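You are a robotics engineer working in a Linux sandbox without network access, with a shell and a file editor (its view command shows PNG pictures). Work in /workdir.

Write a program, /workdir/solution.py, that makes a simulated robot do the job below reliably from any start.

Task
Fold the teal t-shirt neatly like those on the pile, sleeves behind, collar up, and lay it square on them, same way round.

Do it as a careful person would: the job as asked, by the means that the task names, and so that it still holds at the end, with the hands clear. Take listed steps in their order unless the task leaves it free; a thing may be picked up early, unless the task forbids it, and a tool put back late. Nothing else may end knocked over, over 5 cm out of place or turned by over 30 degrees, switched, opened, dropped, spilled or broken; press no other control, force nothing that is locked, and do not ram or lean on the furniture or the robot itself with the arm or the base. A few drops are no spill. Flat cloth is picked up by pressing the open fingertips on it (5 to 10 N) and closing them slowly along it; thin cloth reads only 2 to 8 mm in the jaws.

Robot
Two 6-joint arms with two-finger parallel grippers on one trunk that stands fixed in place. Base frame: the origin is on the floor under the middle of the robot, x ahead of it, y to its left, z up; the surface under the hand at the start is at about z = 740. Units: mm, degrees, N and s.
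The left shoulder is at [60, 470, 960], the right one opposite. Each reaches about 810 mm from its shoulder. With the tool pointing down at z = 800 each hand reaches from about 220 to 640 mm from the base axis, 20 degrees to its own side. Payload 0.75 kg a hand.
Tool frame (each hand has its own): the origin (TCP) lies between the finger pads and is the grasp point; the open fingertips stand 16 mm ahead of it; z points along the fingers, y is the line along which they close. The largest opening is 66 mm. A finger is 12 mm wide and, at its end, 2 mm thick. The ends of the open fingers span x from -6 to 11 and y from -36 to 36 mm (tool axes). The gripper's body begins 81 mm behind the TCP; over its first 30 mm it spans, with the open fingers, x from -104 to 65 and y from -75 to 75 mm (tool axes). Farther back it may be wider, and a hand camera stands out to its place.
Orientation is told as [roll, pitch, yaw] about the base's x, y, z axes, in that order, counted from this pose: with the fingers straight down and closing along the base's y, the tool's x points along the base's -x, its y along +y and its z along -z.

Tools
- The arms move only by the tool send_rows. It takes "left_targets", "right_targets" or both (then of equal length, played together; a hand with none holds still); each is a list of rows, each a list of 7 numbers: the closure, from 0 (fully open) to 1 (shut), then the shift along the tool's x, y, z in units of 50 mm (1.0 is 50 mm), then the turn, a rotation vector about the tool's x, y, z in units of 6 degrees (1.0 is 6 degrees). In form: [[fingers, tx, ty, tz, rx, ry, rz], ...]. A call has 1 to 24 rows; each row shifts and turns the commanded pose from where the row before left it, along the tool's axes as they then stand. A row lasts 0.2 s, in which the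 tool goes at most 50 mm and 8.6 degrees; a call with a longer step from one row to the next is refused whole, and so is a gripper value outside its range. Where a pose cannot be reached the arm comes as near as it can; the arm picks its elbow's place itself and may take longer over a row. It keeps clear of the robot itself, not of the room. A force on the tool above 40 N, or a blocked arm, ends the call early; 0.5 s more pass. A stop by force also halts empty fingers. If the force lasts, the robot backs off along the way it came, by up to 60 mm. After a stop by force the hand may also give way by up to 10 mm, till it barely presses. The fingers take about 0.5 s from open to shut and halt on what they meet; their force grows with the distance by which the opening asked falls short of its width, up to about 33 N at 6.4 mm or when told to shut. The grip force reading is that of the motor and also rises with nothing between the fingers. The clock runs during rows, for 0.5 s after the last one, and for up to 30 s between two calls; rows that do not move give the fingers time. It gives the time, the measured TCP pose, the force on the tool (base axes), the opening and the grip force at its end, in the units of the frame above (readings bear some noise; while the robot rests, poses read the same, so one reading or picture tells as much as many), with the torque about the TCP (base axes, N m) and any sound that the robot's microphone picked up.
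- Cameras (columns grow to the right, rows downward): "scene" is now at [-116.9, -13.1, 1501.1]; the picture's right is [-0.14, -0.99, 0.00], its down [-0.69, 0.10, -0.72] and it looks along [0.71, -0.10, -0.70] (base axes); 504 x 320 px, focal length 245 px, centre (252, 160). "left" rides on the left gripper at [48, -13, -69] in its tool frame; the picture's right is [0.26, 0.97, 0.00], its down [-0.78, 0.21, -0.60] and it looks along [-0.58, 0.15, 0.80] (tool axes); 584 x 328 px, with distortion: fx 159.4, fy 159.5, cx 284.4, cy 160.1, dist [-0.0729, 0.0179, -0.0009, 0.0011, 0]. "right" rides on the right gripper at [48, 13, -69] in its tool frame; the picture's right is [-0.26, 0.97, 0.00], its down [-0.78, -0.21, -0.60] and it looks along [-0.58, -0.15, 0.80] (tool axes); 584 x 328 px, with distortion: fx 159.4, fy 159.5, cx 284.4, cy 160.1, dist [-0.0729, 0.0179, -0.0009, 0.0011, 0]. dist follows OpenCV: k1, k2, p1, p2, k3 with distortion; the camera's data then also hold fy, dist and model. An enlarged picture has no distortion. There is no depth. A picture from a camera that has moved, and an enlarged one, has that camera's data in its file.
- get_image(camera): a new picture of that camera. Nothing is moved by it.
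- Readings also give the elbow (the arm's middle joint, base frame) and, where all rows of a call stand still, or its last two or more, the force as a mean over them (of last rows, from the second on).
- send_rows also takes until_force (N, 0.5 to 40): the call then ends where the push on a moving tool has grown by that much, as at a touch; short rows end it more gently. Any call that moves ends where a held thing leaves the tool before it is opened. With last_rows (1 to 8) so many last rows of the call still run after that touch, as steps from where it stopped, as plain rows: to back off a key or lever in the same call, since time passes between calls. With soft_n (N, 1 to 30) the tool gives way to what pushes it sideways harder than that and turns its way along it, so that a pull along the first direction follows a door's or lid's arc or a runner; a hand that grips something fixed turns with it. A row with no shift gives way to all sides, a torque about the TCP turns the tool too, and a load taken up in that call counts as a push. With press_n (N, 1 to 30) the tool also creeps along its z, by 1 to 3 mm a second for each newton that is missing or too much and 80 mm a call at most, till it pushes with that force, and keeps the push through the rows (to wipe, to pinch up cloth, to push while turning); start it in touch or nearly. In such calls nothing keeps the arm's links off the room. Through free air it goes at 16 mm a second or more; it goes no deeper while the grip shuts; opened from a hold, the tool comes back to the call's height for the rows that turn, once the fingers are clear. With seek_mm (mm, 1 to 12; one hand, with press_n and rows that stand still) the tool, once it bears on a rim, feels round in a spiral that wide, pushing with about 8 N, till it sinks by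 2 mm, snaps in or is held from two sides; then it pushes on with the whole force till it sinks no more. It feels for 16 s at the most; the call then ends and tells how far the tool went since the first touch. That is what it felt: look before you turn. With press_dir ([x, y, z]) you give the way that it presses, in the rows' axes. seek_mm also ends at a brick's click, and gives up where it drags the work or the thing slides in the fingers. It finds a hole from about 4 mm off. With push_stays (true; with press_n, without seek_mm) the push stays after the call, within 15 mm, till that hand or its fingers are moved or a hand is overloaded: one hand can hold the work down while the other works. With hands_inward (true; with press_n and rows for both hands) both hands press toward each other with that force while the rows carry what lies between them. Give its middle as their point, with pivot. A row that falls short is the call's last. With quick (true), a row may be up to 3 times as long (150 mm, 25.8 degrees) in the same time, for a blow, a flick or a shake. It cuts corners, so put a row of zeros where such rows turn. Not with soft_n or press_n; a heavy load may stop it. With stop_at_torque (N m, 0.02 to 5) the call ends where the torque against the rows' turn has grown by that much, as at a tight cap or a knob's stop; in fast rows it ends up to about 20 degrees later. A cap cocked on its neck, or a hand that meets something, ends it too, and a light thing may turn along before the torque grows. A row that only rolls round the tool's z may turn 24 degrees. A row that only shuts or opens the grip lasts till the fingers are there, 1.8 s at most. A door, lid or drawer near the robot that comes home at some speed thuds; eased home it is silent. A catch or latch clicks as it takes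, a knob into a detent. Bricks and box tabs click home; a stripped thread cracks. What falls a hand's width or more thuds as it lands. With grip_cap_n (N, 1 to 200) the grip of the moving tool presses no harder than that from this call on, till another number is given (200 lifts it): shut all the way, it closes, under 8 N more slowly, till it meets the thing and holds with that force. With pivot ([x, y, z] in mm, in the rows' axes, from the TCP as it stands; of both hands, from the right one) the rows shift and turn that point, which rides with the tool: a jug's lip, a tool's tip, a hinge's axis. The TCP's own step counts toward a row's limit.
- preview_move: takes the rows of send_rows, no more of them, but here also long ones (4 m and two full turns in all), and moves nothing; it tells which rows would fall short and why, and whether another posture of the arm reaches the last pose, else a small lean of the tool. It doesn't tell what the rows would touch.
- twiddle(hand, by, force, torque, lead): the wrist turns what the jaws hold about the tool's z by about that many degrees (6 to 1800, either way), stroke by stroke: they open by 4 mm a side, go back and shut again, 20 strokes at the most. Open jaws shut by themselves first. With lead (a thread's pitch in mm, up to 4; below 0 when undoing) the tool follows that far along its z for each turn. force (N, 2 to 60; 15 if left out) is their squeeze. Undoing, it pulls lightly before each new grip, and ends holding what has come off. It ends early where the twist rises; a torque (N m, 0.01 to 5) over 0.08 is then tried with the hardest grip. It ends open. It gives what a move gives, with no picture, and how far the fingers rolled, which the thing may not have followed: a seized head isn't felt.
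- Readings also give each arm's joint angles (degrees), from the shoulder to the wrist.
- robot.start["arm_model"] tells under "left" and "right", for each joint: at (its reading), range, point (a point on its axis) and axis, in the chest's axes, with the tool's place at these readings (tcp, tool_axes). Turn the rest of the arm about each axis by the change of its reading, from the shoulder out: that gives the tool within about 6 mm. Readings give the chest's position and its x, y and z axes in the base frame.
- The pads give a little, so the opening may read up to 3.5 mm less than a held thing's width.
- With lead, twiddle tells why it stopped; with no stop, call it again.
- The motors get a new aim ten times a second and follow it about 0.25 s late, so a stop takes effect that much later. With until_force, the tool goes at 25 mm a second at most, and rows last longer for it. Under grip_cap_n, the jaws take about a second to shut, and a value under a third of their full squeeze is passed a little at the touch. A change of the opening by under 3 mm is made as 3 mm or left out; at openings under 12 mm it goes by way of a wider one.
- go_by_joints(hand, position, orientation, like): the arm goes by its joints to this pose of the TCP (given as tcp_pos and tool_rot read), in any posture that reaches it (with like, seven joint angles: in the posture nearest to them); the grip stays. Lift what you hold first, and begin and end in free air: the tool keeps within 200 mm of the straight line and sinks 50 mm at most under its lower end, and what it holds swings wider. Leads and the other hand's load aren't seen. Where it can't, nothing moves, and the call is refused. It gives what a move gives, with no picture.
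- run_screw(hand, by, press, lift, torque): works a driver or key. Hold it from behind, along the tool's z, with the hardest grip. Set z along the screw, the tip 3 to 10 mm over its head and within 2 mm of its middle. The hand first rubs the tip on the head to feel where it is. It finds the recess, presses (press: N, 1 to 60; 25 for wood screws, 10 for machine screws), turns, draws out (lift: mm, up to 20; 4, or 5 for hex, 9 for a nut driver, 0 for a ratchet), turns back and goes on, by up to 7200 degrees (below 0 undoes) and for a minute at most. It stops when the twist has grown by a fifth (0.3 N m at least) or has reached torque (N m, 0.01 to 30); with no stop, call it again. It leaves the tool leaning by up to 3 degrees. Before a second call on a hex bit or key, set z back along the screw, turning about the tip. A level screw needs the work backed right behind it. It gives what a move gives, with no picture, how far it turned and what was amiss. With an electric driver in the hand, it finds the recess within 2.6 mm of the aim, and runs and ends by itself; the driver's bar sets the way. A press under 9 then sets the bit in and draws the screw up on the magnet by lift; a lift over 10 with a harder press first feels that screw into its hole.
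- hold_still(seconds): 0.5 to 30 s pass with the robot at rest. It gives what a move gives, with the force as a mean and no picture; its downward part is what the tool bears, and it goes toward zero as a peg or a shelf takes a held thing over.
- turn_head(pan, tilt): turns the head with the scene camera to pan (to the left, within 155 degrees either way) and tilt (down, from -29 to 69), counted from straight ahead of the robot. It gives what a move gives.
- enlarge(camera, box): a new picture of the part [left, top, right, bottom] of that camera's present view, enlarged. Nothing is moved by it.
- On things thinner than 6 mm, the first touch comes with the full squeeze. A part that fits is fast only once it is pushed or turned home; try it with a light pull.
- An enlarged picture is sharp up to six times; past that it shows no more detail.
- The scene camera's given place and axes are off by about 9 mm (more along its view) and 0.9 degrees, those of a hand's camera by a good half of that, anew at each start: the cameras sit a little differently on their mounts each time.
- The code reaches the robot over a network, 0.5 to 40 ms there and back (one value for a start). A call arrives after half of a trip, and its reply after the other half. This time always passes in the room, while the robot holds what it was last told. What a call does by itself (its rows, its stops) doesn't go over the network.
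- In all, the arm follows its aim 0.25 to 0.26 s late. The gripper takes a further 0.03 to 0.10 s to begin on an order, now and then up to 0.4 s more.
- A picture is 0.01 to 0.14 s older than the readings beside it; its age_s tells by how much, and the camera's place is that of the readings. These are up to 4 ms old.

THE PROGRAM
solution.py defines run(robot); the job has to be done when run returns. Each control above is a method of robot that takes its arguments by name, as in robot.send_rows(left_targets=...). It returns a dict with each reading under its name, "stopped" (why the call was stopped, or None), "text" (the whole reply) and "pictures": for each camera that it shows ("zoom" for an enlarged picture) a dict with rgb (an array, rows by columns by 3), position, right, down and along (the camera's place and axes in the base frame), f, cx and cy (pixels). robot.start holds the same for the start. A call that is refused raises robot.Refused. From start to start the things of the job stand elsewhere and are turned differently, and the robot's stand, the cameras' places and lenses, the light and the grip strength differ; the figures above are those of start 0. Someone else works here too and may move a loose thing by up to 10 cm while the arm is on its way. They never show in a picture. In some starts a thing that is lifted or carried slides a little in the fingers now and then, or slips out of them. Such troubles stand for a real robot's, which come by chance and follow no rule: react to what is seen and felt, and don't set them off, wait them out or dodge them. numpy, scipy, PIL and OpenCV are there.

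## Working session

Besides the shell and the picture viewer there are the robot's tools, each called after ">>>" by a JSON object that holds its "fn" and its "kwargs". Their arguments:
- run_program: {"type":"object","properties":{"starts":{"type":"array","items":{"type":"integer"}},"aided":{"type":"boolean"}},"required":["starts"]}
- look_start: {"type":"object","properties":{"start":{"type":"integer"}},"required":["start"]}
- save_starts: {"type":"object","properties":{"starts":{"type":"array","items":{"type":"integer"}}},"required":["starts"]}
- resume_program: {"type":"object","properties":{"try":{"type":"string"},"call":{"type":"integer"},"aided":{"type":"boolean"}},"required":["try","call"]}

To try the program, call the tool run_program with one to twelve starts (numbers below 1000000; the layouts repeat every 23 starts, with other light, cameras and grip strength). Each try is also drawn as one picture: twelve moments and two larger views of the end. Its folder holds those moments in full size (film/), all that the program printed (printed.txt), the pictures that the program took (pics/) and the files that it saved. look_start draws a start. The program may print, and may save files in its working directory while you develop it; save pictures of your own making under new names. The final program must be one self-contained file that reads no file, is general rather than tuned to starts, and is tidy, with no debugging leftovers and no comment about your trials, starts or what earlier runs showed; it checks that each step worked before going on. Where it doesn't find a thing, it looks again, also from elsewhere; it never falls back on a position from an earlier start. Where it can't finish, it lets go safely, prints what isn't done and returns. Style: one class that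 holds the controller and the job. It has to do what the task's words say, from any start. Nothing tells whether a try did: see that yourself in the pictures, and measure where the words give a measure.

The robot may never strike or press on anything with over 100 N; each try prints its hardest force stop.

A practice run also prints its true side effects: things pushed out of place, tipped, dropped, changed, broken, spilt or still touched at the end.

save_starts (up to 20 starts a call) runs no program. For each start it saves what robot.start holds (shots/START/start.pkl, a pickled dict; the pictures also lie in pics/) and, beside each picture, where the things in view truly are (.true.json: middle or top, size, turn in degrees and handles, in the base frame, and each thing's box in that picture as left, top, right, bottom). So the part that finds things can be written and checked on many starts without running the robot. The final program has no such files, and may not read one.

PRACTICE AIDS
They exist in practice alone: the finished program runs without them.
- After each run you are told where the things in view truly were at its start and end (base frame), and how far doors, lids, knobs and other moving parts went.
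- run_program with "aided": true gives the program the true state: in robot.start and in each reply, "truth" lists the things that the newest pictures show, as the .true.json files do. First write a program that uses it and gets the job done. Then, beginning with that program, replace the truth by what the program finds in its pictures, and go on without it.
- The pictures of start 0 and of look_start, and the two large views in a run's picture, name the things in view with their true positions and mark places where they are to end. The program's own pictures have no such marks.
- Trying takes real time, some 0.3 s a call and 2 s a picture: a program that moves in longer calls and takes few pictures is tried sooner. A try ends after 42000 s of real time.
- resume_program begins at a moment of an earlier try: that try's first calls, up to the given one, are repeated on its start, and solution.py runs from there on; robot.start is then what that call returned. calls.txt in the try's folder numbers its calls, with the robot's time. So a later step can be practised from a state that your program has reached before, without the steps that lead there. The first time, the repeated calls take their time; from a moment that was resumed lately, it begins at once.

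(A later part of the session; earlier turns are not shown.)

```bash
cd /workdir; cat dev/src/c_see.py dev/src/d_pile.py
```

```text
    # ---------------------------------------------------------------- seeing

    def camera(self, picture, mount=None):
        """The 3 x 4 matrix of a picture, corrected for how the camera sits on its mount."""
        mount = self.mount if mount is None else mount
        axes = np.array([picture[k] for k in ('right', 'down', 'along')], float)
        place = np.array(picture['position']) + mount[3:] @ axes
        axes = Rotation.from_rotvec(np.radians(mount[:3])).as_matrix() @ axes
        lens = np.array([[picture['f'], 0, picture['cx'] - .5], [0, picture['f'], picture['cy'] - .5], [0, 0, 1]])
        return lens @ np.c_[axes, -axes @ place]

    def pixels(self, picture, points, mount=None):
        matrix = self.camera(picture, mount)
        seen = np.asarray(points, float) @ matrix[:, :3].T + matrix[:, 3]
        return seen[..., :2] / seen[..., 2:]

    def turn_head(self, pan, tilt):
        if (pan, tilt) != self.head:
            self.head, self.reply = (pan, tilt), self.robot.turn_head(pan=pan, tilt=tilt)
        self.overview = self.robot.get_image(camera='scene')['pictures']['scene']

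    def photograph(self, low, high, z=TABLE):
        """An enlarged picture of the level rectangle between two corners."""
        spots = self.pixels(self.overview, [(x, y, z) for x in (low[0], high[0]) for y in (low[1], high[1])])
        size = self.overview['rgb'].shape[1::-1]
        box = [*np.clip(spots.min(0), 0, size), *np.clip(spots.max(0) + 1, 0, size)]
        reply = self.robot.enlarge(camera='scene', box=[int(v) for v in box])
        self.truth = reply.get('truth', [])  #DEV
        return reply['pictures']['zoom']

    def from_above(self, picture, z):
        """The picture laid onto the plane at height z, with the table's white as 1."""
        plane = np.array([[0, 1, MAP_ORIGIN[0]], [1, 0, MAP_ORIGIN[1]], [0, 0, z], [0, 0, 1]])
        view = cv2.warpPerspective(picture['rgb'], self.camera(picture) @ plane, MAP_SHAPE[::-1],
                                   flags=cv2.INTER_LINEAR | cv2.WARP_INVERSE_MAP)
        return (cv2.GaussianBlur(view, (0, 0), 1) / self.white).astype(np.float32)

    @staticmethod
    def disc(radius):
        return cv2.getStructuringElement(cv2.MORPH_ELLIPSE, (2 * radius + 1,) * 2)

    def blob(self, mask):
        """The largest patch of a mask, with its holes filled."""
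        mask = cv2.morphologyEx(mask.astype(np.uint8), cv2.MORPH_OPEN, self.disc(2))
        mask = cv2.morphologyEx(mask, cv2.MORPH_CLOSE, self.disc(3))
        outlines = cv2.findContours(mask, cv2.RETR_EXTERNAL, cv2.CHAIN_APPROX_NONE)[0]
        return cv2.drawContours(np.zeros_like(mask), sorted(outlines, key=cv2.contourArea)[-1:], -1, 1, -1) > 0

    @staticmethod
    def points(mask):
        return np.argwhere(mask) + MAP_ORIGIN

    @staticmethod
    def holds(mask, points):
        """Whether the mask is set at each of the points."""
        index = np.clip(np.round(np.asarray(points) - MAP_ORIGIN).astype(int), 0, np.subtract(MAP_SHAPE, 1))
        return mask[index[..., 0], index[..., 1]]

    @staticmethod
    def teal(view):
        red, green, blue = np.moveaxis(view, -1, 0)
        return (red < .8 * green) & (blue > .92 * green) & (blue < 1.4 * green + .02) & (green > .025)

    @staticmethod
    def colourfulness(view):
        return 1 - view.min(-1) / (view.max(-1) + 1e-3)

    def survey_table(self):
        """Takes the table's colour and outline; returns where it is bare."""
        self.white = np.ones(3)
        view = self.from_above(self.overview, TABLE)
        self.white = np.median(view[160:620, 170:1070].reshape(-1, 3), 0)
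        view = cv2.GaussianBlur(view / self.white, (0, 0), 3)
        bare = (self.colourfulness(view) < .1) & (view[..., 1] > .55)
        bare[:int(NEAREST - MAP_ORIGIN[0]) - 10] = False
        bare = cv2.morphologyEx(bare.astype(np.uint8), cv2.MORPH_OPEN, self.disc(15)) > 0
        left, top, width, height = cv2.boundingRect(self.blob(bare).astype(np.uint8))
        self.near = max(NEAREST, top + MAP_ORIGIN[0] + 8)
        self.table = np.zeros(MAP_SHAPE, bool)
        self.table[top * (self.near > NEAREST + 15):top + height, left:left + width] = True
        self.log('table', top + MAP_ORIGIN[0], top + height + MAP_ORIGIN[0], left + MAP_ORIGIN[1], left + width + MAP_ORIGIN[1], self.white)  #DEV
        return bare & self.table

    def sight_fingertip(self, hand):
        """Where the near corner of the shut fingertips is and where a picture shows it, if it does."""
        place, axes = self.measured(hand)
        corner = place + 11 * axes[:, 0]
        picture = self.photograph(corner[:2] - 70, corner[:2] + 70, corner[2])
        expected, beside, ahead = self.pixels(picture, [corner, corner + axes[:, 1], corner + axes[:, 2]])
        scale = np.linalg.norm(beside - expected)
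        image = cv2.GaussianBlur(picture['rgb'], (0, 0), 1) / self.white
        dark = (image[..., 1] < .68 * np.percentile(image[..., 1], 75)) & (self.colourfulness(image) < .25)
        finger = np.argwhere(self.blob(dark))[:, ::-1]
        finger = finger[np.linalg.norm(finger - expected, axis=1) < 64 * scale]
        if len(finger) < 200:
            return None
        lead = finger @ (ahead - expected) / np.linalg.norm(ahead - expected)
        seen = finger[lead > lead.max() - 3].mean(0)
        return (picture, corner, seen, scale) if np.linalg.norm(seen - expected) < 48 * scale else None

    def calibrate(self):
        """Finds how the head camera sits on its mount from the sight of the fingertips over bare table."""
        self.turn_head(*HEAD_POSES[0])
        room = cv2.distanceTransform(self.survey_table().astype(np.uint8), cv2.DIST_L2, 5)
        eye, z = np.array(self.overview['position']), TABLE + 95
        spots = {h: [] for h in HANDS}
        for h, wish in itertools.product(HANDS, ((520, 400), (540, 260), (500, 110))):
            grid = np.array([(x, SIDE[h] * y) for x in range(460, 600, 20) for y in range(110, 500, 20)], float)
            backdrop = eye[:2] + (grid - eye[:2]) * (eye[2] - TABLE) / (eye[2] - z)
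            cost = (np.linalg.norm(grid * [1, SIDE[h]] - wish, axis=1) + 20 * np.maximum(0, 50 - self.holds(room, backdrop))
                    + 3 * np.maximum(0, np.linalg.norm(grid - SHOULDER[h][:2], axis=1) - 580))
            spots[h].append([*grid[np.argmin(cost)], z])
        sights = []
        for pair in zip(*spots.values()):
            self.move({h: self.pose(h, spot, self.tool(self.azimuth(spot - eye), 3)) for h, spot in zip(HANDS, pair)}, opening=0)
            sights += filter(None, map(self.sight_fingertip, HANDS))

        def misfit(mount):
            errors = [(self.pixels(picture, place, mount) - seen) / scale / 3 for picture, place, seen, scale in sights]
            return np.concatenate([*errors, mount[:3] / .7, mount[3:] / 6])

        self.mount = least_squares(misfit, np.zeros(6), loss='soft_l1').x
        self.log('mount', self.mount, 'res', misfit(self.mount)[:-6] * 3)  #DEV
        self.park()

    def search(self, name, colours, z):
        """A close view from above of the thing with these colours, and its mask. The head tries several angles."""
        for head in HEAD_POSES:
            self.turn_head(*head)
            points = self.points(self.blob(colours(self.from_above(self.overview, z)) & self.table))
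            if len(points) > 8000:
                picture = self.photograph(points.min(0) - 35, points.max(0) + 35, z)
                self.picture = picture  #DEV
                view = self.from_above(picture, z)
                mask = self.blob(colours(view) & self.table)
                if mask.sum() > 8000:
                    return view, mask
        raise RuntimeError(f'{name} is not to be seen')

    def rectangle(self, points):
        """Middle, azimuth of the longer side, and (length, width) of the rectangle around points."""
        middle, size, azimuth = cv2.minAreaRect(points.astype(np.float32))
        return np.array(middle), azimuth + 90 * (size[1] > size[0]), np.array(sorted(size)[::-1])

    # ---------------------------------------------------------------- the pile

    def find_pile(self):
        """Looks where the pile lies. A view in which it is partly hidden doesn't count."""
        view, pile = self.search('the pile', lambda view: (self.colourfulness(view) > .35) & ~self.teal(view) & (view.max(-1) > .2),
                                 TABLE + PILE_HEIGHT - 9)
        tint = view / (view.sum(-1, keepdims=True) + 1e-3)
        alike = np.linalg.norm(tint - np.median(tint[pile], 0), axis=-1) < .12
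        top = self.blob(alike & pile)
        middle, azimuth, size = self.rectangle(self.points(top))
        printed = self.points(top & ~alike)
        if len(printed) and (printed.mean(0) - middle) @ self.way(azimuth) > 0:
            azimuth = self.wrap(azimuth + 180)
        if self.pile is None or np.abs(size + 9 - PILE_SIZE).max() < 16:
            self.pile = middle + 5 * self.way(azimuth), azimuth
        self.log('pile', self.pile[0], self.pile[1], size, self.true('red'), self.true('blue'))  #DEV

    def on_pile(self, places):
        """Places as lengths along and across the pile, from its middle."""
        return (places - self.pile[0]) @ self.frame(self.pile[1]).T

    def ground(self, place):
        """The place with the height of what the shirt lies on there."""
        return np.append(place, TABLE + PILE_HEIGHT * np.all(np.abs(self.on_pile(place)) < PILE_SIZE / 2 + 15))

    def lane(self, half=145.):
        """The y at which a shirt that is held twice this wide stays clear of the pile."""
        return max(60., self.pile[0][1] + np.abs(self.frame(self.pile[1])[:, 1]) @ PILE_SIZE / 2 + 32 + max(half, 145))

    def can_push(self, contacts, headings, shirt):
        """Whether the right hand has reach and room at each place, and at the one behind it where it would come down."""
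        places = np.array([contacts, contacts - STAND_OFF * self.way(headings).T])
        reach = np.linalg.norm(places - SHOULDER['right'][:2], axis=-1)
        room = places[..., 0] - 50 * np.cos(np.radians(headings)).clip(0) > NEAREST + 10
        free = shirt is None or self.beyond(shirt, places.reshape(-1, 2)).reshape(2, -1) > 45
        return room & free & (reach < 640) & (reach > 190) & self.holds(self.table, places)

    def plan_push(self, cost, shirt, for_good):
        """The arc, pushed from one of the pile's sides, that lowers the cost most: contacts, headings, and the pile after it.

        Unless the pile is moved for good, the arc must be one that can be pushed the other way too.
        """
        middle, azimuth = self.pile
        best = cost(middle[None], np.array([azimuth]))[0] - 4, None
        for quarter, drift, bend in itertools.product(range(4), np.linspace(-.15, .15, 7), np.linspace(-.24, .24, 25)):
            depth, half = PILE_SIZE[::-1] / 2 if quarter % 2 else PILE_SIZE / 2
            turning, drifting = -PILE_GYRATION ** 2 * np.radians(bend), -depth * drift
            if abs(turning + drifting) > half - 45:
                continue
            turns = azimuth + bend * np.arange(10., 280., 5.)
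            headings = turns + 90 * quarter
            ahead, left = self.way(headings).T, self.way(headings + 90).T
            middles = middle + np.cumsum(ahead + drift * left, 0) * 5 + 5 * (ahead[0] + drift * left[0])
            contacts = middles - (depth + 7) * ahead + np.clip(turning + drifting, 60 - half, half - 60) * left
            opposite = middles + (depth + 7) * ahead + np.clip(turning - drifting, 60 - half, half - 60) * left
            pushing, starting = self.can_push(contacts, headings, shirt)
            allowed = np.logical_and.accumulate(pushing) & starting[0] & (for_good | self.can_push(opposite, headings + 180, None).all(0))
            costs = np.where(allowed, cost(middles, turns) + 20 * abs(drift) + 20 * abs(bend) + 6 * (quarter == 2), np.inf)
            last = int(np.argmin(costs))
            if costs[last] < best[0]:
                best = costs[last], (contacts[:last + 1], headings[:last + 1], (middles[last], turns[last]))
        return best[1]

    def push(self, contacts, headings):
        """Slides the right hand's spread fingertips lightly along the table against the pile's side.

        Both tips have to stay on the table, or they push the upper shirts off the lowest; it stops if they rise.
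        """
        hand, halfway = 'right', len(contacts) // 2
        backward = abs(self.wrap(headings[halfway] - self.azimuth(contacts[halfway] - SHOULDER[hand][:2]))) > 90

        def level_jaws(place, heading):
            leans = np.arange(26 if backward else 20, -40, -1)
            axes = self.tilt(heading, leans[:, None]) @ self.tool(heading + 180 * backward)
            return place, axes[np.argmin(100 * (self.strain(hand, place, axes[..., 2]) + 2).clip(0) - leans)]

        self.touch_down({hand: level_jaws(np.append(contacts[0] - STAND_OFF * self.way(headings[0]), TABLE), headings[0])}, JAWS, 2)
        floor = self.measured(hand)[0][2]
        stops = list(zip(contacts + 5 * self.way(headings).T, headings))[::-4][::-1]
        for stage in [stops[:1]] + [stops[first:first + 2] for first in range(1, len(stops), 2)] + [stops[-1:]]:
            level = self.aim[hand][0][2] = self.measured(hand)[0][2]
            if level > floor + 7:
                break
            lag = np.clip(self.aim[hand][0] - self.measured(hand)[0], -15, 15)
            self.move(*[{hand: level_jaws([*place, min(level, floor + 3)] + lag, heading)} for place, heading in stage],
                      step=10.5, press_n=1, press_dir=(-self.aim[hand][1][2]).tolist())
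            self.say('pushing')  #DEV
        self.say('pushed')  #DEV
        self.move({hand: self.pose(hand, self.aim[hand][0] + [*(-35 * self.way(stage[0][1])), 15], self.aim[hand][1])})
        self.park([hand])

    def move_pile(self, cost, enough, find, shirt, for_good):
        """Pushes the pile, keeping off the shirt, until it lies well enough; returns the number of pushes."""
        for pushes in range(6):
            plan = None if enough(*self.pile) else self.plan_push(cost, shirt, for_good)
            if plan is None:
                return pushes
            self.home = self.home or self.pile
            contacts, headings, self.pile = plan
            self.log('push', contacts[0], contacts[-1], headings[0], headings[-1], *self.pile)  #DEV
            self.push(contacts, headings)
            find()
        return 6

    def out_of_reach(self, middles, azimuths):
        """By how much a pile lies too far off for folding a shirt onto it with both hands."""
        def at(along, across):
            return middles + along * self.way(azimuths).T + across * self.way(azimuths + 90).T

        return np.max([np.linalg.norm(at(-90, -113) - SHOULDER['left'][:2], axis=-1) - 790,
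                       np.linalg.norm(at(72, 78) - SHOULDER['right'][:2], axis=-1) - 705,
                       self.near - at(-90, 78)[..., 0], 3 * (np.abs(self.wrap(azimuths + 25)) - 35)], 0)

    def displacement(self, middles, azimuths):
        middle, azimuth = self.home or self.pile
        return np.hypot(np.linalg.norm(middles - middle, axis=-1), 1.6 * self.wrap(azimuths - azimuth))

    def fetch_pile(self, shirt):
        """Pushes the pile up beside the shirt, where both hands reach all of it. True if it was pushed."""
        rim = np.array([(along, across) for along in (-1, -.5, 0, .5, 1) for across in (-1, 1)]) * PILE_SIZE / 2

        def cost(middles, azimuths):
            rims = middles + rim[:, :1, None] * self.way(azimuths).T + rim[:, 1:, None] * self.way(azimuths + 90).T
            room = self.beyond(shirt, rims.reshape(-1, 2)).reshape(len(rim), -1).min(0)
            return (np.maximum(0, self.out_of_reach(middles, azimuths) + 20) + 2 * np.maximum(0, 20 - room)
                    + .1 * self.displacement(middles, azimuths))

        self.find_pile()
        pushes = self.move_pile(cost, lambda *pile: self.out_of_reach(*pile) < -4, self.find_pile, shirt, for_good=False)
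        if self.out_of_reach(*self.pile) > 25:
            raise RuntimeError('the pile cannot be brought within reach of both hands')
        return pushes > 0

    def return_pile(self, find, shirt=None):
        """Pushes the pile back to where it lay. True if it is there."""
        self.move_pile(self.displacement, lambda *pile: self.displacement(*pile) < 28, find, shirt, for_good=True)
        return self.displacement(*self.pile) < 42
```

```bash
cd /workdir; cat dev/src/e_shirt.py dev/src/f_hold.py
```

```text
    # ---------------------------------------------------------------- seeing the shirt

    def look(self, z=TABLE + 4):
        """The shirt from above: its points, the distance from its outline, and the points of its print."""
        view, mask = self.search('the teal t-shirt', self.teal, z)
        points = self.points(mask)
        inside = cv2.distanceTransform(mask.astype(np.uint8), cv2.DIST_L2, 5)
        outside = cv2.distanceTransform((~mask).astype(np.uint8), cv2.DIST_L2, 5)
        printed = (view[..., 0] > 1.9 * np.median(view[..., 0][mask])) & (view[..., 0] > .75 * view[..., 1]) & (inside > 6)
        shirt = SimpleNamespace(view=view, mask=mask, points=points, distance=outside - inside, print_mask=printed,
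                                printed=self.points(printed), front_up=printed.sum() > 2500)
        self.shots += 1; import pickle; pickle.dump((self.picture, self.mount, self.white, self.true('teal'), z), open(f'look{self.shots:02d}.pkl', 'wb'))  #DEV
        self.log('look', self.shots, 'area', len(points), 'print', len(shirt.printed), self.true('teal'))  #DEV
        return shirt

    @staticmethod
    def beyond(shirt, places):
        """How far outside the shirt's outline each place is; negative inside."""
        return map_coordinates(shirt.distance, (np.atleast_2d(places) - MAP_ORIGIN).T, order=1, mode='nearest')

    def edge(self, shirt, start, azimuth):
        """Where a line from a place on the shirt leaves it."""
        line = start + np.arange(500)[:, None] * self.way(azimuth)
        return line[np.argmax(self.beyond(shirt, line) > 0)]

    def fit(self, shirt, end):
        """Lays the outline of a smooth shirt, whose lower edge lies about at end, over the seen one."""
        across = np.linspace(-135, 135, 11)
        top = np.c_[np.interp(np.abs(.9 * across), *SHOULDER_LINE), .9 * across]

        def gaps(pose):
            sides = [(along, side) for side in (BODY, -BODY) for along in np.arange(end + 15, max(end + 30, -75), 30)]
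            marks = np.vstack([top, np.c_[np.full(11, pose[3]), across], sides])
            found = self.beyond(shirt, pose[:2] + marks @ self.frame(pose[2]))
            if end > HEM:       # the hem may show beyond the shoulders
                found[:11] -= found[:11].clip(top[:, 0] - COLLAR, 0)
            return found

        def misfit(pose):
            astray = (shirt.printed.mean(0) - pose[:2]) / 1.5 if len(shirt.printed) > 300 else np.zeros(2)
            return np.r_[gaps(pose), astray, (pose[3] - end) / 10]

        guesses = [[*(shirt.points.mean(0) - (COLLAR + end) / 2 * self.way(azimuth)), azimuth, end] for azimuth in range(-180, 180, 30)]
        best = min((least_squares(misfit, guess, loss='soft_l1', f_scale=6, x_scale=[1, 1, .3, 1], max_nfev=25) for guess in guesses),
                   key=lambda result: result.cost).x
        errors = np.abs(gaps(best))
        self.log('fit', best, 'mean', errors.mean(), *[np.round(v).astype(int).tolist() for v in np.split(gaps(best), [11, 22])])  #DEV
        return SimpleNamespace(origin=best[:2], azimuth=self.wrap(best[2]), end=best[3], worst=errors.max(), mean=errors.mean())

    def tips(self, shirt):
        """The corners and flaps that stick out of the shirt: rows of x, y and how far they do."""
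        radius = min(55, -.75 * shirt.distance.min())
        proud = (cv2.distanceTransform((shirt.distance > -radius).astype(np.uint8), cv2.DIST_L2, 5) - radius) * shirt.mask
        count, labels = cv2.connectedComponents((proud > 4).astype(np.uint8))
        patches = [labels == label for label in range(1, count)]
        return np.array([[*np.average(self.points(patch), 0, proud[patch] ** 2), proud[patch].max()] for patch in patches]).reshape(-1, 3)

    def depth(self):
        """How far from an edge to pinch; it varies after a miss."""
        return 17 + self.misses % 3 * 5

    def inset(self, shirt, place, hand):
        """The nearest place deep enough inside the outline to pinch, within the hand's reach if that is close."""
        deep = self.points(shirt.distance <= max(-self.depth(), shirt.distance.min() + 3))
        deep = deep[deep[:, 0] >= min(self.near + 6, deep[:, 0].max())]
        far = np.linalg.norm(deep - SHOULDER[hand][:2], axis=1) > 698
        return deep[np.argmin(np.linalg.norm(deep - place, axis=1) + 35 * far)]

    def packet(self):
        """The shirt on the pile, with the middle and azimuth of the rectangle around it."""
        packet = self.look(PACKET_LEVEL)
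        packet.middle, azimuth, _ = self.rectangle(packet.points)
        packet.azimuth = self.pile[1] + self.wrap(azimuth - self.pile[1], 90)
        self.log('packet', packet.middle, packet.azimuth, self.true('red'), self.true('blue'))  #DEV
        return packet

    def side(self, points, azimuth):
        """How far the bulk of one side of a rectangle of points lies from the origin, and how far its outermost point."""
        outward, sideways = self.frame(azimuth) @ points.T
        return np.median([outward[np.abs(sideways - step) < 5].max(initial=0) for step in range(-70, 71, 10)]), outward.max()

    def placed(self, packet):
        """The packet's points along and across the pile. What shows beyond the near side is the lowest layer."""
        placed = self.on_pile(packet.points)
        placed[:, 0] += np.clip(-min(PILE_SIZE[0] / 2, self.side(placed, 180)[0]) - placed[:, 0], 0, PARALLAX)
        return placed

    def overhang(self, packet):
        """How far the packet's edges lie from the pile's. Rows: near and right, far and left."""
        placed = self.placed(packet)
        return np.array([placed.min(0) + PILE_SIZE / 2, placed.max(0) - PILE_SIZE / 2])

    def wrinkles(self, packet, left=np.inf):
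        """How unevenly the plain cloth is shaded, up to a line that far left of the pile's middle."""
        shade = np.log(cv2.GaussianBlur(packet.view[..., 2], (0, 0), 2) + 1e-3)
        plain = (packet.distance < -16) & (cv2.dilate(packet.print_mask.astype(np.uint8), self.disc(14)) == 0)
        uneven = np.abs(shade - cv2.GaussianBlur(shade, (0, 0), 6))[plain][self.on_pile(self.points(plain))[:, 1] < left]
        return uneven.sum() / max(1, len(uneven))

    def faults(self, packet):
        """What is wrong with the shirt as it lies on the pile."""
        turned = self.frame(packet.azimuth - self.pile[1]).T
        points, printed = self.placed(packet) @ turned, self.on_pile(packet.printed) @ turned
        size, middle = np.ptp(points, axis=0), (points.min(0) + points.max(0)) / 2
        sticking_out = max(np.ptp(self.side(points - middle, turn)) for turn in (90, 180, 270))
        checks = {'its size is not that of the pile': np.abs(size - PILE_SIZE).max() > 23,
                  'its edges are off those of the pile': np.abs(self.overhang(packet)).max() > 22,
                  'it is not square': len(points) < .82 * size.prod() or abs(packet.azimuth - self.pile[1]) > 9,
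                  'a part sticks out': sticking_out > 15,
                  'it is wrinkled': self.wrinkles(packet) > .028,
                  'its front is not in the middle on top': len(printed) < 2800 or np.abs(printed.mean(0) - middle + [25, 0]).max() > 21}
        self.log('faults', size, 'edges', self.overhang(packet), 'fill', 100 * len(points) / size.prod(), 'out', sticking_out, 'wr', self.wrinkles(packet) * 1000, 'print', len(printed), printed.sum(0) / max(1, len(printed)) - middle, [k for k, v in checks.items() if v])  #DEV
        return [fault for fault, found in checks.items() if found]

    # ---------------------------------------------------------------- holding cloth

    def stances(self, hand, place, ridge=0., weight=0.):
        """The tool axes with which a hand can pinch at a place, each with a cost for leaning and missing the ridge."""
        outward = self.azimuth(place - SHOULDER[hand])
        found = []
        for off, lean in itertools.product(np.arange(-90, 90, 7.5), range(0, 43, 3)):
            axes = self.tool(outward + self.wrap(ridge + off - outward, 180), lean)
            if self.strain(hand, place - [0, 0, 8], axes[:, 2]) <= -2:
                found.append((lean ** 2 / 30 + weight * abs(off), axes))
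        return found

    def stand(self, places, ridge, weight):
        """The best poses for pinching at places, hand: (x, y, z), that keep the grippers apart; or None."""
        choices = itertools.product(*(self.stances(h, place, ridge, weight) for h, place in places.items()))
        for choice in sorted(choices, key=lambda choice: sum(cost for cost, _ in choice)):
            poses = {h: (place, axes) for (h, place), (_, axes) in zip(places.items(), choice)}
            if len(poses) == 1 or self.gap(poses) > 22:
                return poses
        return None

    def holding(self):
        return [h for h in HANDS if self.opening[h] == 0 and self.reply[h + '_grip_width'] > 1.1]

    def pinch(self, poses, force=6, opening=46, draw=9):
        """Presses the open fingertips on the cloth and shuts them. False, with the hands parked, if they miss it.

        A leaning hand tends to skid as it shuts, so it is drawn back a little.
        """
        self.log('pinch', *[np.r_[p[:2], self.azimuth(a[:, 1]) - 90, np.degrees(np.arccos(min(1, -a[2, 2])))] for p, a in poses.values()])  #DEV
        self.touch_down(poses, opening, force)
        if opening > 46:
            self.move(self.shifted(poses, [0, 0, 0]), rows=7, opening=14, gently=True, press_n=force)
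        shut = {h: (self.aim[h][0] + [*(-draw * axes[:2, 2]), -1], self.aim[h][1]) for h, (_, axes) in poses.items()}
        for _ in range(3):
            if self.move(shut, opening=0, press_n=force):
                break
        self.say('pinched')  #DEV
        self.move(self.shifted(poses, [0, 0, 4]), rows=3)
        self.say('eased')  #DEV
        self.yaw = {h: self.azimuth(axes[:, 1]) - 90 - self.bar()[3] for h, (_, axes) in poses.items()}
        if len(self.holding()) == len(poses):
            return True
        self.misses += 1
        self.release()
        return False

    def release(self):
        for _ in range(3):
            if self.move(self.shifted(HANDS, [0, 0, 2]), rows=3, opening=28):
                break
        self.move({h: self.pose(h, place - 50 * axes[:, 2] + [0, 0, 25], axes) for h, (place, axes) in self.aim.items()})
        self.park()
        self.ends = []

    def bar(self):
        """The line between the hands: x, y, z of its middle, its azimuth and half its length."""
        left, right = (self.aim[h][0] for h in HANDS)
        return np.array([*(left + right) / 2, self.azimuth(left - right), np.linalg.norm((left - right)[:2]) / 2])

    def carry(self, *stops, step=46., steady=None, **options):
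        """Takes the bar through stops, each a dict of what changes. True if both hands still hold."""
        sag = {h: np.clip(self.aim[h][0][2] - self.measured(h)[0][2], 0, 30) for h in HANDS}
        now, legs = self.bar() - [0, 0, np.mean(list(sag.values())), 0, 0], []
        for stop in stops:
            change = np.array([stop.get(name, value) for name, value in zip(('x', 'y', 'z', 'azimuth', 'half'), now)]) - now
            change[3] = self.wrap(change[3])
            way = np.linalg.norm(change[:3]) + abs(np.radians(change[3])) * now[4] + abs(change[4])
            count = int(np.ceil(max(way / step, abs(change[3]) / 7, 1)))
            for x, y, z, azimuth, half in now + np.outer(np.arange(1, count + 1) / count, change):
                for lean in range(0, 46, 3):
                    poses = {h: self.pose(h, [*([x, y] + SIDE[h] * half * self.way(azimuth)), z + sag[h]],
                                          self.tilt(azimuth, -SIDE[h] * lean) @ self.tool(azimuth + self.yaw[h])) for h in HANDS}
                    if self.gap(poses) > 26:
                        break
                if steady:
                    poses = self.steady_poses({h: poses[h][0] for h in HANDS}, azimuth, *steady)
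                legs.append(poses)
            now = now + change
        done = self.move(*legs, step=49.5, **options)
        self.say('carried')  #DEV
        return done and len(self.holding()) == 2

    def steady_poses(self, places, azimuth, along, across):
        a, b = (v.reshape(-1, 1) for v in np.meshgrid(np.arange(-70, 71, 4), np.arange(-68, 69, 4)))
        options = []
        for h in HANDS:
            axes = self.tilt(azimuth + 90, b) @ self.tilt(azimuth, a) @ self.tool(azimuth + self.yaw[h])
            low = places[h][2] + (axes[:, 2] @ GRIPPER.T).min(1)
            cost = ((1 if h == 'left' else .3) * (a[:, 0] - along * (h == 'left')) ** 2 + (.15 if h == 'left' else .5) * (b[:, 0] - across) ** 2
                    + 500 * self.strain(h, places[h], axes[..., 2]).clip(0) + 200 * (TABLE + 70 - low).clip(0))
            options.append([(cost[i], axes[i]) for i in np.argsort(cost)[:1 if h == 'left' else 900]])
        for (_, left), (_, right) in itertools.product(*options):
            poses = {'left': (places['left'], left), 'right': (places['right'], right)}
            if self.gap(poses) > 24:
                break
        return poses

    def stretch(self, least, most):
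        """Draws the hands apart until the cloth between them is taut, which it hardly is below least."""
        for attempt in range(4):
            before, azimuth = dict(self.aim), self.bar()[3]
            self.carry({'half': most}, step=15, until_force=7 + 2.5 * attempt)
            outward = np.append(self.way(azimuth), 0)
            gains = [(self.aim[h][0] - before[h][0]) @ outward for h in HANDS]
            self.aim = {h: (before[h][0] + gain * outward, self.aim[h][1]) for h, gain in zip(HANDS, gains)}
            self.log('taut', self.bar()[4])  #DEV
            if len(self.holding()) < 2 or self.bar()[4] > least or attempt > 1 and gains[0] - gains[1] < 12:
                break
        return len(self.holding()) == 2

    def set_down(self):
        """Lays down whatever is still held, drawing it out along the table, and lets go."""
        holding = self.holding()
        if len(holding) == 2:
            self.carry({'z': TABLE + 400}, {'x': 280, 'y': self.lane(), 'azimuth': 90}, {'x': 520, 'z': TABLE + 14})
        elif holding:
            hand, other = holding[0], HANDS[holding[0] == 'left']
            place, axes = self.aim[hand][0], self.tool(self.azimuth(self.aim[hand][1][:, 1]) - 90)
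            self.move(self.shifted([other], [0, 90 * SIDE[other], 60]), opening=28)
            self.park([other])
            path = np.vstack([np.linspace(place, [*place[:2], TABLE + 480], 7)[1:],
                              np.linspace([*place[:2], TABLE + 480], [320, 170, TABLE + 480], 7)[1:],
                              np.linspace([320, 170, TABLE + 440], [520, self.lane() - 60, TABLE + 30], 12)])
            self.move(*[{hand: self.pose(hand, place, axes)} for place in path])
        self.release()

    def let_go(self, laid):
        """Lets go where the hands are if the shirt was laid, else sets it down first."""
        if laid:
            self.release()
        else:
            self.set_down()
        return laid
```

```bash
cd /workdir; cat dev/src/g_job.py; cat dev/build.sh dev/strip.py
```

```text
    # ---------------------------------------------------------------- shaking the shirt out

    def pairs(self, shirt, flat):
        """Places for both hands to hang the shirt by, the most promising first, each pair with its kind.

        Hung by its hem or by its sleeves a shirt falls smooth. Where neither shows, one end of the last
        hold is paired with a tip that then hung free, which leads from corner to corner.
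        """
        def either_way(*places):
            return [(dict(zip(hands, places)), 'tips') for hands in (HANDS, HANDS[::-1])]

        def outermost(direction):
            return shirt.points[np.argmax(shirt.points @ direction)]

        ahead, left = self.frame(flat.azimuth)
        if flat.mean < 9 and flat.end < HEM + 18:
            hem = [flat.origin + flat.end * ahead + SIDE[h] * BODY * (left if shirt.front_up else -left) for h in HANDS]
            yield dict(zip(HANDS, hem)), 'hem'
            yield dict(zip(HANDS[::-1], hem)), 'crossed hem'
        if flat.mean < 9 and flat.end < HEM + 90:
            yield from either_way(outermost(.3 * ahead + left), outermost(.3 * ahead - left))
        hem = [outermost([-1, SIDE[h]]) for h in HANDS]
        straight = np.abs(self.beyond(shirt, np.linspace(*hem, 12)) + 18).max() < 36
        if straight and abs(np.linalg.norm(hem[0] - hem[1]) - 2 * BODY) < 40 + 40 * shirt.front_up and len(shirt.points) > 68000:
            yield dict(zip(HANDS, hem)), 'hem'
        tips = self.tips(shirt)
        if self.ends:
            normal = self.way(self.azimuth(self.ends[1] - self.ends[0]) + 90)
            free = tips[np.argsort(-np.abs((tips[:, :2] - self.ends[0]) @ normal) - 3 * tips[:, 2])][:2, :2]
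            for tip, end in itertools.product([*free, np.mean(self.ends, 0) - [150, 0]], self.ends):
                if min(np.linalg.norm(tip - self.ends, axis=1)) > 90:
                    yield from either_way(tip, end)
        tips = tips[tips[:, 2] > 8]
        if len(tips) < 2:
            tips = np.array([[*outermost(self.way(azimuth)), 0] for azimuth in range(0, 360, 15)])
        if len(shirt.points) < 50000:
            yield {h: tips[np.argmax(SIDE[h] * tips[:, 1] - .35 * tips[:, 0] + 2 * tips[:, 2].clip(0, 25)), :2] for h in HANDS}, 'tips'
        apart = np.linalg.norm(tips[:, None, :2] - tips[:, :2], axis=-1) + tips[:, 2] + tips[:, 2:]
        yield from either_way(*tips[list(np.unravel_index(np.argmax(apart), apart.shape)), :2])

    def grasp(self, shirt, pair, kind):
        """Poses for pinching the shirt just inside a pair of places, or None."""
        places = {h: self.ground(self.inset(shirt, place, h)) for h, place in pair.items()}
        across = places['left'] - places['right']
        if across[1] < -60 or np.linalg.norm(across) < 120:
            return None
        return self.stand(places, self.azimuth(across) - 90 * (kind != 'tips'), .4)

    def pull(self, shirt, pair):
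        """Pulls the one of two places that is worse to get at toward where its hand reaches well."""
        places = dict(zip(HANDS, sorted(pair.values(), key=lambda place: -place[1])))
        needy = max(HANDS, key=lambda h: np.linalg.norm(places[h] - SHOULDER[h][:2]))
        goal = np.array([400, self.lane() + (160 if needy == 'left' else -90)])
        for place in np.linspace(places[needy], goal, 12):
            hand = min(HANDS, key=lambda h: np.linalg.norm(place - SHOULDER[h][:2]))
            place = self.ground(self.inset(shirt, place, hand))
            poses = self.stand({hand: place}, 0, 0)
            if poses:
                by = goal - place[:2]
                by *= min(1, 130 / np.linalg.norm(by))
                if self.pinch(poses):
                    self.move(*[{hand: self.pose(hand, place + [*share * by, height], poses[hand][1])}
                                for share, height in ((.2, 30), (.5, 35), (.8, 30), (1, 14))], step=30)
                    self.release()
                return

    def hang(self, poses, kind):
        """Pinches the shirt, hangs it up and stretches it. False, with the hands parked, if that fails."""
        if not self.pinch(poses):
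            return False
        raised = {'x': 380, 'y': self.lane(), 'z': TABLE + 440, 'azimuth': 90, 'half': self.bar()[4] + 4}
        if self.carry({'x': 400, 'z': TABLE + 220}, raised) and self.stretch(*((210, 260) if kind == 'tips' else (130, 149))):
            return True
        return self.let_go(False)

    def lay_out(self, away):
        """Draws the hanging shirt out over the table, away from the robot or toward it. True if that went well."""
        half = self.bar()[4] - 3
        drop = float(np.interp(half, [160, 215], [395, 285]))
        y = self.lane(half)
        if away:
            first, last = 200, min(300 + drop, 60 + np.sqrt(705 ** 2 - (y - half + 470) ** 2))
        else:
            first, last = min(700, 60 + np.sqrt(750 ** 2 - (y - half + 470) ** 2)), self.near + 32
        ahead = np.sign(last - first)
        return (self.carry({'x': first, 'y': y, 'z': TABLE + drop + 35, 'half': half})
                and self.carry({'z': TABLE + drop + 5}, {'x': last - 35 * ahead, 'z': TABLE + 30}, {'x': last, 'z': TABLE + 10, 'half': half - 6}))

    def change_hands(self):
        """Sets the held hem down crosswise and hangs the shirt up again with each hand at the other's corner."""
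        y = max(-40, self.lane() - 135)
        laid = self.carry({'x': 400, 'y': 190, 'z': TABLE + 400, 'azimuth': 0, 'half': self.bar()[4] - 3},
                          {'z': TABLE + 190 - y}, {'y': y + 30, 'z': TABLE + 30}, {'y': y, 'z': TABLE + 10})
        pair = {h: self.aim[other][0][:2] for h, other in zip(HANDS, HANDS[::-1])}
        poses = self.let_go(laid) and self.grasp(self.look(), pair, 'hem')
        return poses and self.hang(poses, 'hem')

    def shake_out(self, shirt, flat):
        """Takes the shirt a step nearer to lying smooth, with its front up and its collar far."""
        for pair, kind in self.pairs(shirt, flat):
            poses = self.grasp(shirt, pair, kind)
            if poses:
                break
        else:
            self.pull(shirt, pair)
            return
        self.log('shake', kind, pair, len(self.ends))  #DEV
        if self.hang(poses, kind) and (kind != 'crossed hem' or self.change_hands()):
            laid = self.lay_out(away=kind == 'tips')
            ends = [self.aim[h][0][:2] for h in pair]
            self.ends = ends if self.let_go(laid) else []

    def take_off(self):
        """Lifts the shirt off the pile by its chest, where it lies thick, and sets it down on the table."""
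        place = self.inset(self.look(PACKET_LEVEL - 8), self.pile[0] + 45 * self.way(self.pile[1]), 'right')
        poses = self.stand({'right': self.ground(place) + [0, 0, 15]}, self.pile[1], .2)
        if poses and self.pinch(poses, 4):
            self.set_down()

    # ---------------------------------------------------------------- folding

    def crease_grasp(self, shirt, flat):
        """Poses at both ends of the cross crease; None unless the shirt lies smooth, front up and collar far."""
        if not (shirt.front_up and abs(flat.azimuth) < 20 and flat.mean < 5.5 and flat.worst < 22 and flat.end < HEM + 18):
            return None
        ahead, left = self.frame(flat.azimuth)
        below = flat.origin + (CREASE - 30) * ahead         # clear of the sleeves
        places = {h: self.edge(shirt, below, flat.azimuth + 90 * SIDE[h]) + 30 * ahead - (self.depth() + 1) * SIDE[h] * left for h in HANDS}
        return self.stand({h: np.append(place, TABLE) for h, place in places.items()}, flat.azimuth + 90, 1)

    def fold_across(self, poses):
        """Hangs the shirt from its middle and lays it down with the hem half under and the collar to the right."""
        def short(way, height):
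            return dict(zip('xy', [max(405, self.near + 155), 193] - way * self.way(80)), z=TABLE + height, azimuth=-10)

        if self.pinch(poses):
            self.let_go(self.carry({'z': TABLE + 120}, {'x': 420, 'y': 50, 'z': TABLE + 290, 'azimuth': 70})
                        and self.stretch(138, 160)
                        and self.carry({**short(305, 275), 'half': self.bar()[4] - 3})
                        and self.carry(short(305, 215), short(215, 172), short(45, 40), short(0, 12), step=35))

    def side_grasp(self, shirt, halved):
        """Poses at both ends of the left fold line; None unless the shirt lies neatly halved with its collar to the right."""
        if not (shirt.front_up and abs(halved.azimuth + 98) < 22 and halved.mean < 4.5 and halved.worst < 22 and abs(halved.end - HALVED) < 20):
            return None
        ahead, left = self.frame(halved.azimuth)
        line = halved.origin + FOLD * left
        places = {'left': self.edge(shirt, line, halved.azimuth + 180) + (self.depth() - 1) * ahead,
                  'right': line + (COLLAR - 26 - self.depth()) * ahead}
        return self.stand({h: np.append(place, TABLE) for h, place in places.items()}, halved.azimuth, 1.5)

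    def sweep(self, stops, half, shift, skew, step):
        """Carries the shirt across the pile through stops, which are drawn in where an arm doesn't reach them.

        The whole way is moved by shift, along and across the pile, and its high part further along by skew.
        """
        def at(along, across):
            return self.pile[0] + (shift + np.stack(np.broadcast_arrays(along, across), -1)) @ self.frame(self.pile[1])

        line = np.arange(-113., 251.)
        first, last = (max(2, np.sum(np.linalg.norm(at(skew - SIDE[h] * half, line) - SHOULDER[h][:2], axis=1) > reach)) - 1
                       for h, reach in zip(HANDS, (792, 742)))
        ends = min(line[first], -80), -60, 120, max(line[-last], 180)
        return self.carry(*[dict(zip('xy', at(np.interp(height, (22, 140), (0, skew)), np.interp(across, (-113, -60, 120, 250), ends))),
                                 z=TABLE + PILE_HEIGHT + height, azimuth=self.pile[1] + 180, half=half) for across, height in stops],
                          step=step, steady=(-22, 35))

    def fold_onto_pile(self, poses, halved):
        """Hangs the halved shirt from its left fold line and lays it on the pile with both sides under. True if it did.

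        It is looked at before the hands let go, and lifted and laid anew if it lies badly.
        """
        left, right = (poses[h][0][:2] for h in HANDS)
        shift = np.array([((left + right) / 2 - halved.origin) @ self.way(halved.azimuth) - (COLLAR + halved.end) / 2 + 14, 0])
        half, skew = np.linalg.norm(left - right) / 2 + 10, 0
        if not self.pinch(poses, 8, 62):
            return False
        held = self.carry({'x': 420, 'z': TABLE + 150}, {'x': 420, 'y': 100, 'z': TABLE + 375, 'azimuth': 90})
        self.aim = {h: (np.append(self.measured(h)[0][:2], place[2]), axes) for h, (place, axes) in self.aim.items()}
        held = held and self.carry({'half': half}, step=15)
        self.truth = self.robot.enlarge(camera='scene', box=[170, 70, 300, 200]).get('truth', []); self.log('hanging', np.linalg.norm(left - right) / 2, self.true('teal'))  #DEV
        self.find_pile()
        for approach in ([], LIFT, LIFT):
            self.log('test', 'lay', shift, skew)  #DEV
            held = (held and self.sweep([*approach, (250, 295)], half, shift, skew, 46)
                    and all(self.sweep(stops, half, shift, skew, 30) for stops in LAY))
            if not held:
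                break
            packet = self.packet()
            overhang = self.overhang(packet)
            self.log('inhold', overhang, self.wrinkles(packet, 25) * 1000)  #DEV
            off = np.clip(overhang.mean(0) - [3, 0], -20, 20)
            if np.abs(overhang).max() < 19 and abs(off[0]) < 11 and self.wrinkles(packet, 25) < .029:
                break
            shift, skew = shift - [.25, .8] * off, np.clip(skew - .9 * off[0], -24, 14)
        return self.let_go(held)

    def fold(self):
        """Works the shirt from however it lies until it is laid on the pile, looking before each step."""
        for _ in range(STEPS):
            shirt = self.look()
            if self.beyond(shirt, self.pile[0]) < 50:
                self.take_off()
                continue
            halved, flat = self.fit(shirt, HALVED), self.fit(shirt, HEM)
            if poses := self.side_grasp(shirt, halved):
                if not self.fetch_pile(shirt) and self.fold_onto_pile(poses, halved):
                    return
            elif poses := self.crease_grasp(shirt, flat):
                self.fold_across(poses)
            else:
                self.find_pile()
                self.shake_out(shirt, flat)
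        raise RuntimeError('the t-shirt could not be folded')

    # ---------------------------------------------------------------- the job

    def job(self):
        """Folds the shirt, again if it comes out badly, and puts the pile back. Returns what is left wrong."""
        self.park()
        self.calibrate()
        self.find_pile()
        for _ in range(ATTEMPTS):
            self.fold()
            packet = self.packet()
            faults = self.faults(packet)
            if _ == 0: continue  #DEV
            if not faults:
                break
        offset, turn = self.frame(packet.azimuth) @ (self.pile[0] - packet.middle), self.pile[1] - packet.azimuth

        def follow_pile():
            seen = self.packet()
            self.pile = seen.middle + offset @ self.frame(seen.azimuth), seen.azimuth + turn

        back = self.return_pile(follow_pile)
        return [f'the t-shirt is on the pile, but {fault}' for fault in faults] + ['the pile is not back in its place'] * (not back)

    def run(self):
        try:
            undone = self.job()
        except (RuntimeError, self.robot.Refused) as trouble:
            undone = [str(trouble)]
            with suppress(RuntimeError, self.robot.Refused):
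                self.set_down()
                if self.home:
                    self.return_pile(self.find_pile, self.look())
        for what in undone:
            print('Not done:', what)
cd /workdir; cat dev/src/[a-r]_*.py > solution.py; python3 -m py_compile solution.py && wc -l solution.py
import sys;sys.path.insert(0,'/workdir/dev')
from sdat import *
def sq(im,n=300):
    h,w=im.shape[:2]; m=min(h,w); return cv2.resize(im[(h-m)//2:(h-m)//2+m,(w-m)//2:(w-m)//2+m],(n,n),interpolation=cv2.INTER_AREA)
def lit(im):
    return np.clip(255*(im/255.)**.7,0,255).astype(np.uint8)
ims=[]
for e in events(sys.argv[1]):
    if sys.argv[2]!='all' and e.tag not in sys.argv[2].split(','): continue
    a=sq(LK.one(e.before,auto=215)); b=sq(lit(cv2.imread(e.hang))) if e.hang else a*0; c=sq(LK.one(e.after,auto=160))
    cv2.putText(b,e.tag,(4,22),0,.8,(0,0,255),2); ims+=[a,b,c]
mont(ims,cols=int(sys.argv[3]) if len(sys.argv)>3 else 6,w=int(sys.argv[4]) if len(sys.argv)>4 else 300)
```

```bash
cd /workdir; cat dev/flow.py; python3 dev/flow.py 037; ls runs | tail -15
```

```text
import sys,glob,re
run=sys.argv[1]; only=sys.argv[2].split(',') if len(sys.argv)>2 else None
for d in sorted(glob.glob(f'/workdir/runs/{run}_*'),key=lambda d:int(d.split('start')[1])):
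    s=d.split('start')[1]
    if only and s not in only: continue
    out=[]
    for l in open(d+'/log.txt'):
        t=l.split('] ',1)[1]
        if t.startswith('look'): out.append('|'+t.split()[1])
        elif t.startswith('shake'): out.append({'tips':'T','hem':'H','crossed':'C'}.get(t.split()[1],t.split()[1][:3]))
        elif t.startswith('pinch '): out.append('p'+str(t.count('[')))
        elif t.startswith('eased'):
            w=[float(v) for v in re.findall(r' w (\S+)',t)]
            if min(w)<=1.1: out.append('miss'+'LR'[w[1]<w[0]])
        elif t.startswith('STOP'): out.append('slip' if 'left the' in t or 'slip' in t or 'leaves' in t else 'oor' if 'out of reach' in t else '' if 'as much as was asked' in t else 'stop')
        elif t.startswith('push '): out.append('push')
        elif t.startswith('hanging'): out.append('S')
        elif t.startswith('faults'): out.append('F'+str(t[t.rindex('['):].count("'")//2))
    print(s+':',' '.join(o for o in out if o).replace(' |','|'))
4: |1 T p2|2 H p2|3 p2 oor|4 push|5 p2 S|6|7 F0|8|9 p1|10 T p2|11 T p2|12 T p2|13 H p2|14 T p2|15 H p2|16 C p2|17 p2 oor|18 T p2|19 T p2|20 H p2|21 p2 oor|22 push|23 push push push
6: |1 T p2|2 H p2|3 p2 oor|4 push|5 p2 S|6|7 F0|8|9 p1|10 T p2|11 T p2|12 H p2|13 T p2 missR|14 T p2|15 H p2|16 p2 oor|17 p2 S|18|19 F0 push|20
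8: |1 T p2|2 H p2|3 p2 oor|4 push|5 p2 S|6|7 F0|8|9 p1|10 T p2|11 T p2|12 T p2|13 T p2|14 p1|15 T p2|16 T p2|17 H p2|18 H p2|19 T p2|20 H p2|21 p2 oor|22 push
9: |1 T p2|2 H p2|3 p2 oor|4 push|5 p2 S|6|7 oor|8 F1|9|10 p1|11 T p2|12 T p2|13 T p2 missR|14 T p2 missR|15 T p2|16 H p2|17 H p2|18 T p2|19 H p2|20 C p2|21 p2 oor|22 H p2|23 H p2|24
10: |1 p1 missR|2 T p2|3 H p2|4 p2 oor|5 push|6 p2 S|7|8 F0|9|10 p1|11 T p2|12 T p2|13 T p2|14 T p2|15 H p2|16 C p2|17 p2 oor|18 T p2|19 T p2|20 T p2|21 T p2|22 T p2|23 H p2|24 push push
11: |1 T p2|2 H p2|3 p2 oor|4 push|5 p2 S|6|7|8 F0|9|10 p1|11 T p2 missR|12 T p2|13 T p2|14 T p2|15 H p2|16 C p2|17 p2 oor|18 H p2|19 H p2|20 H p2|21 H p2|22 H p2|23 H p2|24
12: |1 T p2|2 H p2|3 p2 oor|4 push|5 p2 S|6|7|8 F0|9|10 p1|11 T p2|12 T p2|13 T p2|14 T p2|15 H p2|16 p2 oor oor|17 p2 S|18|19|20|21 F0 push|22
15: |1 T p2|2 H p2|3 p2 oor|4 push|5 p2 S|6|7 F0|8|9 p1|10 T p2|11 T p2 slip|12 T p2|13 H p2|14 T p2|15 H p2|16 p2 oor|17 p2 S|18|19 F0 push|20
17: |1 T p2|2 H p2|3 p2 oor|4 push|5 p2 S|6|7 F0|8|9 p1|10 T p2|11 T p2|12 T p2|13 T p2|14 T p2|15 H p2|16 T p2|17 H p2|18 T p2|19 T p2|20 H p2|21 T p2 slip oor|22 push
19: |1 T p2|2 H p2|3 p2 oor|4 push|5 p2 S|6|7 oor|8 F1|9|10 p1|11 p1|12 T p2|13 T p2|14 H p2|15 T p2 missR|16 T p2|17 H p2|18 p2 oor|19 p2 S|20 oor|21 F0 push|22
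24: |1 T p2|2 H p2|3 p2 oor|4 push|5 p2 S|6|7 F0|8|9 p1|10 T p2|11 T p2|12 H p2|13 T p2|14 T p2|15 T p2|16 T p2|17 H p2|18 p2 oor|19 p2 S|20|21 F0 push|22
33: |1 p1 missR|2 T p2|3 H p2|4 p2 oor|5 push|6 p2 S|7|8 F0|9|10 p1|11 T p2|12 T p2|13 T p2|14 T p2|15 T p2|16 T p2|17 T p2|18 T p2 slip oor|19 T p2|20 T p2|21 T p2|22 T p2|23 push push
036_start33
036_start6
036_start7
037_start10
037_start11
037_start12
037_start15
037_start17
037_start19
037_start24
037_start33
037_start4
037_start6
037_start8
037_start9
```

```bash
cd /workdir; cat dev/looks.py; cat dev/lays.py; cat dev/sum.py; cat dev/flt.py
```

```text
import sys;sys.path.insert(0,'/workdir/dev')
from off import *
def one(fn,x=(200,740),y=(-200,380),gain=230,auto=0):
    pic,mount,white,T,z=pickle.load(open(fn,'rb')); f=folder(mount,white); v=f.from_above(pic,z)
    m=f.blob(f.teal(v)); c=f.points(m).mean(0)
    if auto: x=(c[0]-auto,c[0]+auto); y=(c[1]-auto,c[1]+auto)
    elif c[1]<-60 or c[1]>230: y=(c[1]-290,c[1]+290)
    v=v*np.clip(.42/np.median(v[m][:,1]),1,2)
    return draw(v,x,y,text=re.sub(r'.*start(\d+)/look(\d+).*',r'\1:\2',fn),gain=gain)
if __name__=='__main__':
    run=sys.argv[1]; w=int(sys.argv[3]); sel=sys.argv[4] if len(sys.argv)>4 else ':'
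    starts=sys.argv[2].split(',') if sys.argv[2]!='all' else sorted((d.split('start')[1] for d in glob.glob(f'/workdir/runs/{run}_*')),key=int)
    auto=int(sys.argv[6]) if len(sys.argv)>6 else 0
    rows=[[one(fn,auto=auto) for fn in eval(f"sorted(glob.glob('/workdir/runs/{run}_start{s}/look*.pkl'))[{sel}]")] for s in starts]
    if len(sys.argv)>5: mont([i for r in rows for i in r],cols=int(sys.argv[5]),w=w)
    else:
        n=max(map(len,rows)); mont([im for r in rows for im in r+[r[0]*0]*(n-len(r))],cols=n,w=w)
import sys;sys.path.insert(0,'/workdir/dev')
from tests import *
def lays(run,s):
    d=f'/workdir/runs/{run}_start{s}'; L=open(d+'/log.txt').read().split('\n')
    for i,l in enumerate(L):
        m=re.search(r'\] pile (\[.*?\]) (\S+)',l)
        if m: pile=(np.array(ast.literal_eval(m[1])),float(m[2]))
        if '] packet' in l and ('] inhold' in L[i+1] or '] faults' in L[i+1]):
            yield ('held' if 'inhold' in L[i+1] else 'free'),f"{d}/look{int(L[i-1].split()[3]):02d}.pkl",pile
def starts(run): return sorted(int(d.split('start')[1]) for d in glob.glob(f'/workdir/runs/{run}_start*'))
if __name__=='__main__':
    ims=[]
    for s in (sys.argv[2].split(',') if len(sys.argv)>2 and sys.argv[2]!='all' else starts(sys.argv[1])):
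        for name,fn,pile in lays(sys.argv[1],s):
            if len(sys.argv)>3 and name!=sys.argv[3]: continue
            im=aligned(fn,pile,320); cv2.putText(im,f'{s} {name}',(3,24),0,.9,(0,0,255),2); ims.append(im)
    n=4 if len(ims)<=12 else 7; mont(ims,cols=n,w=min(400,1900//n))
import sys,glob,re
run=sys.argv[1]; pat=sys.argv[2]; w=int(sys.argv[3]) if len(sys.argv)>3 else 60
only=sys.argv[4].split(',') if len(sys.argv)>4 else None
for d in sorted(glob.glob(f'/workdir/runs/{run}_*'),key=lambda d:int(d.split('start')[1])):
    s=d.split('start')[1]
    if only and s not in only: continue
    try: L=[l.strip() for l in open(d+'/log.txt') if re.search(pat,l)]
    except FileNotFoundError: continue
    print(f'{s}:',' ; '.join(re.sub(r'^\[(\d+)s \d+r\] ',r'\1 ',l).replace('.0,',',').replace(', ',',')[:w] for l in L))
import sys;sys.path.insert(0,'/workdir/dev')
from lays import *
for run in sys.argv[1:]:
  for s in starts(run):
    for name,fn,pile in lays(run,s):
        if name!='free': continue
        pic,mount,white,T,z=pickle.load(open(fn,'rb')); f=folder(mount,white)
        f.photograph=lambda *a,**k:pic; f.overview=pic; f.turn_head=lambda *a,**k:None; f.pile=pile
        out=[]; f.log=lambda *a:out.append([np.round(v).astype(int).tolist() if isinstance(v,(np.ndarray,np.floating,float)) else v for v in a])
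        os.chdir('/tmp'); f.faults(f.packet()); print(run,s,*out[-1][1:])
```

```bash
cd /workdir; python3 dev/looks.py 037 4,8,9,10,11 250 9: 8 && cp pics/a.png pics/b1.png
```

```text
(no output)
```

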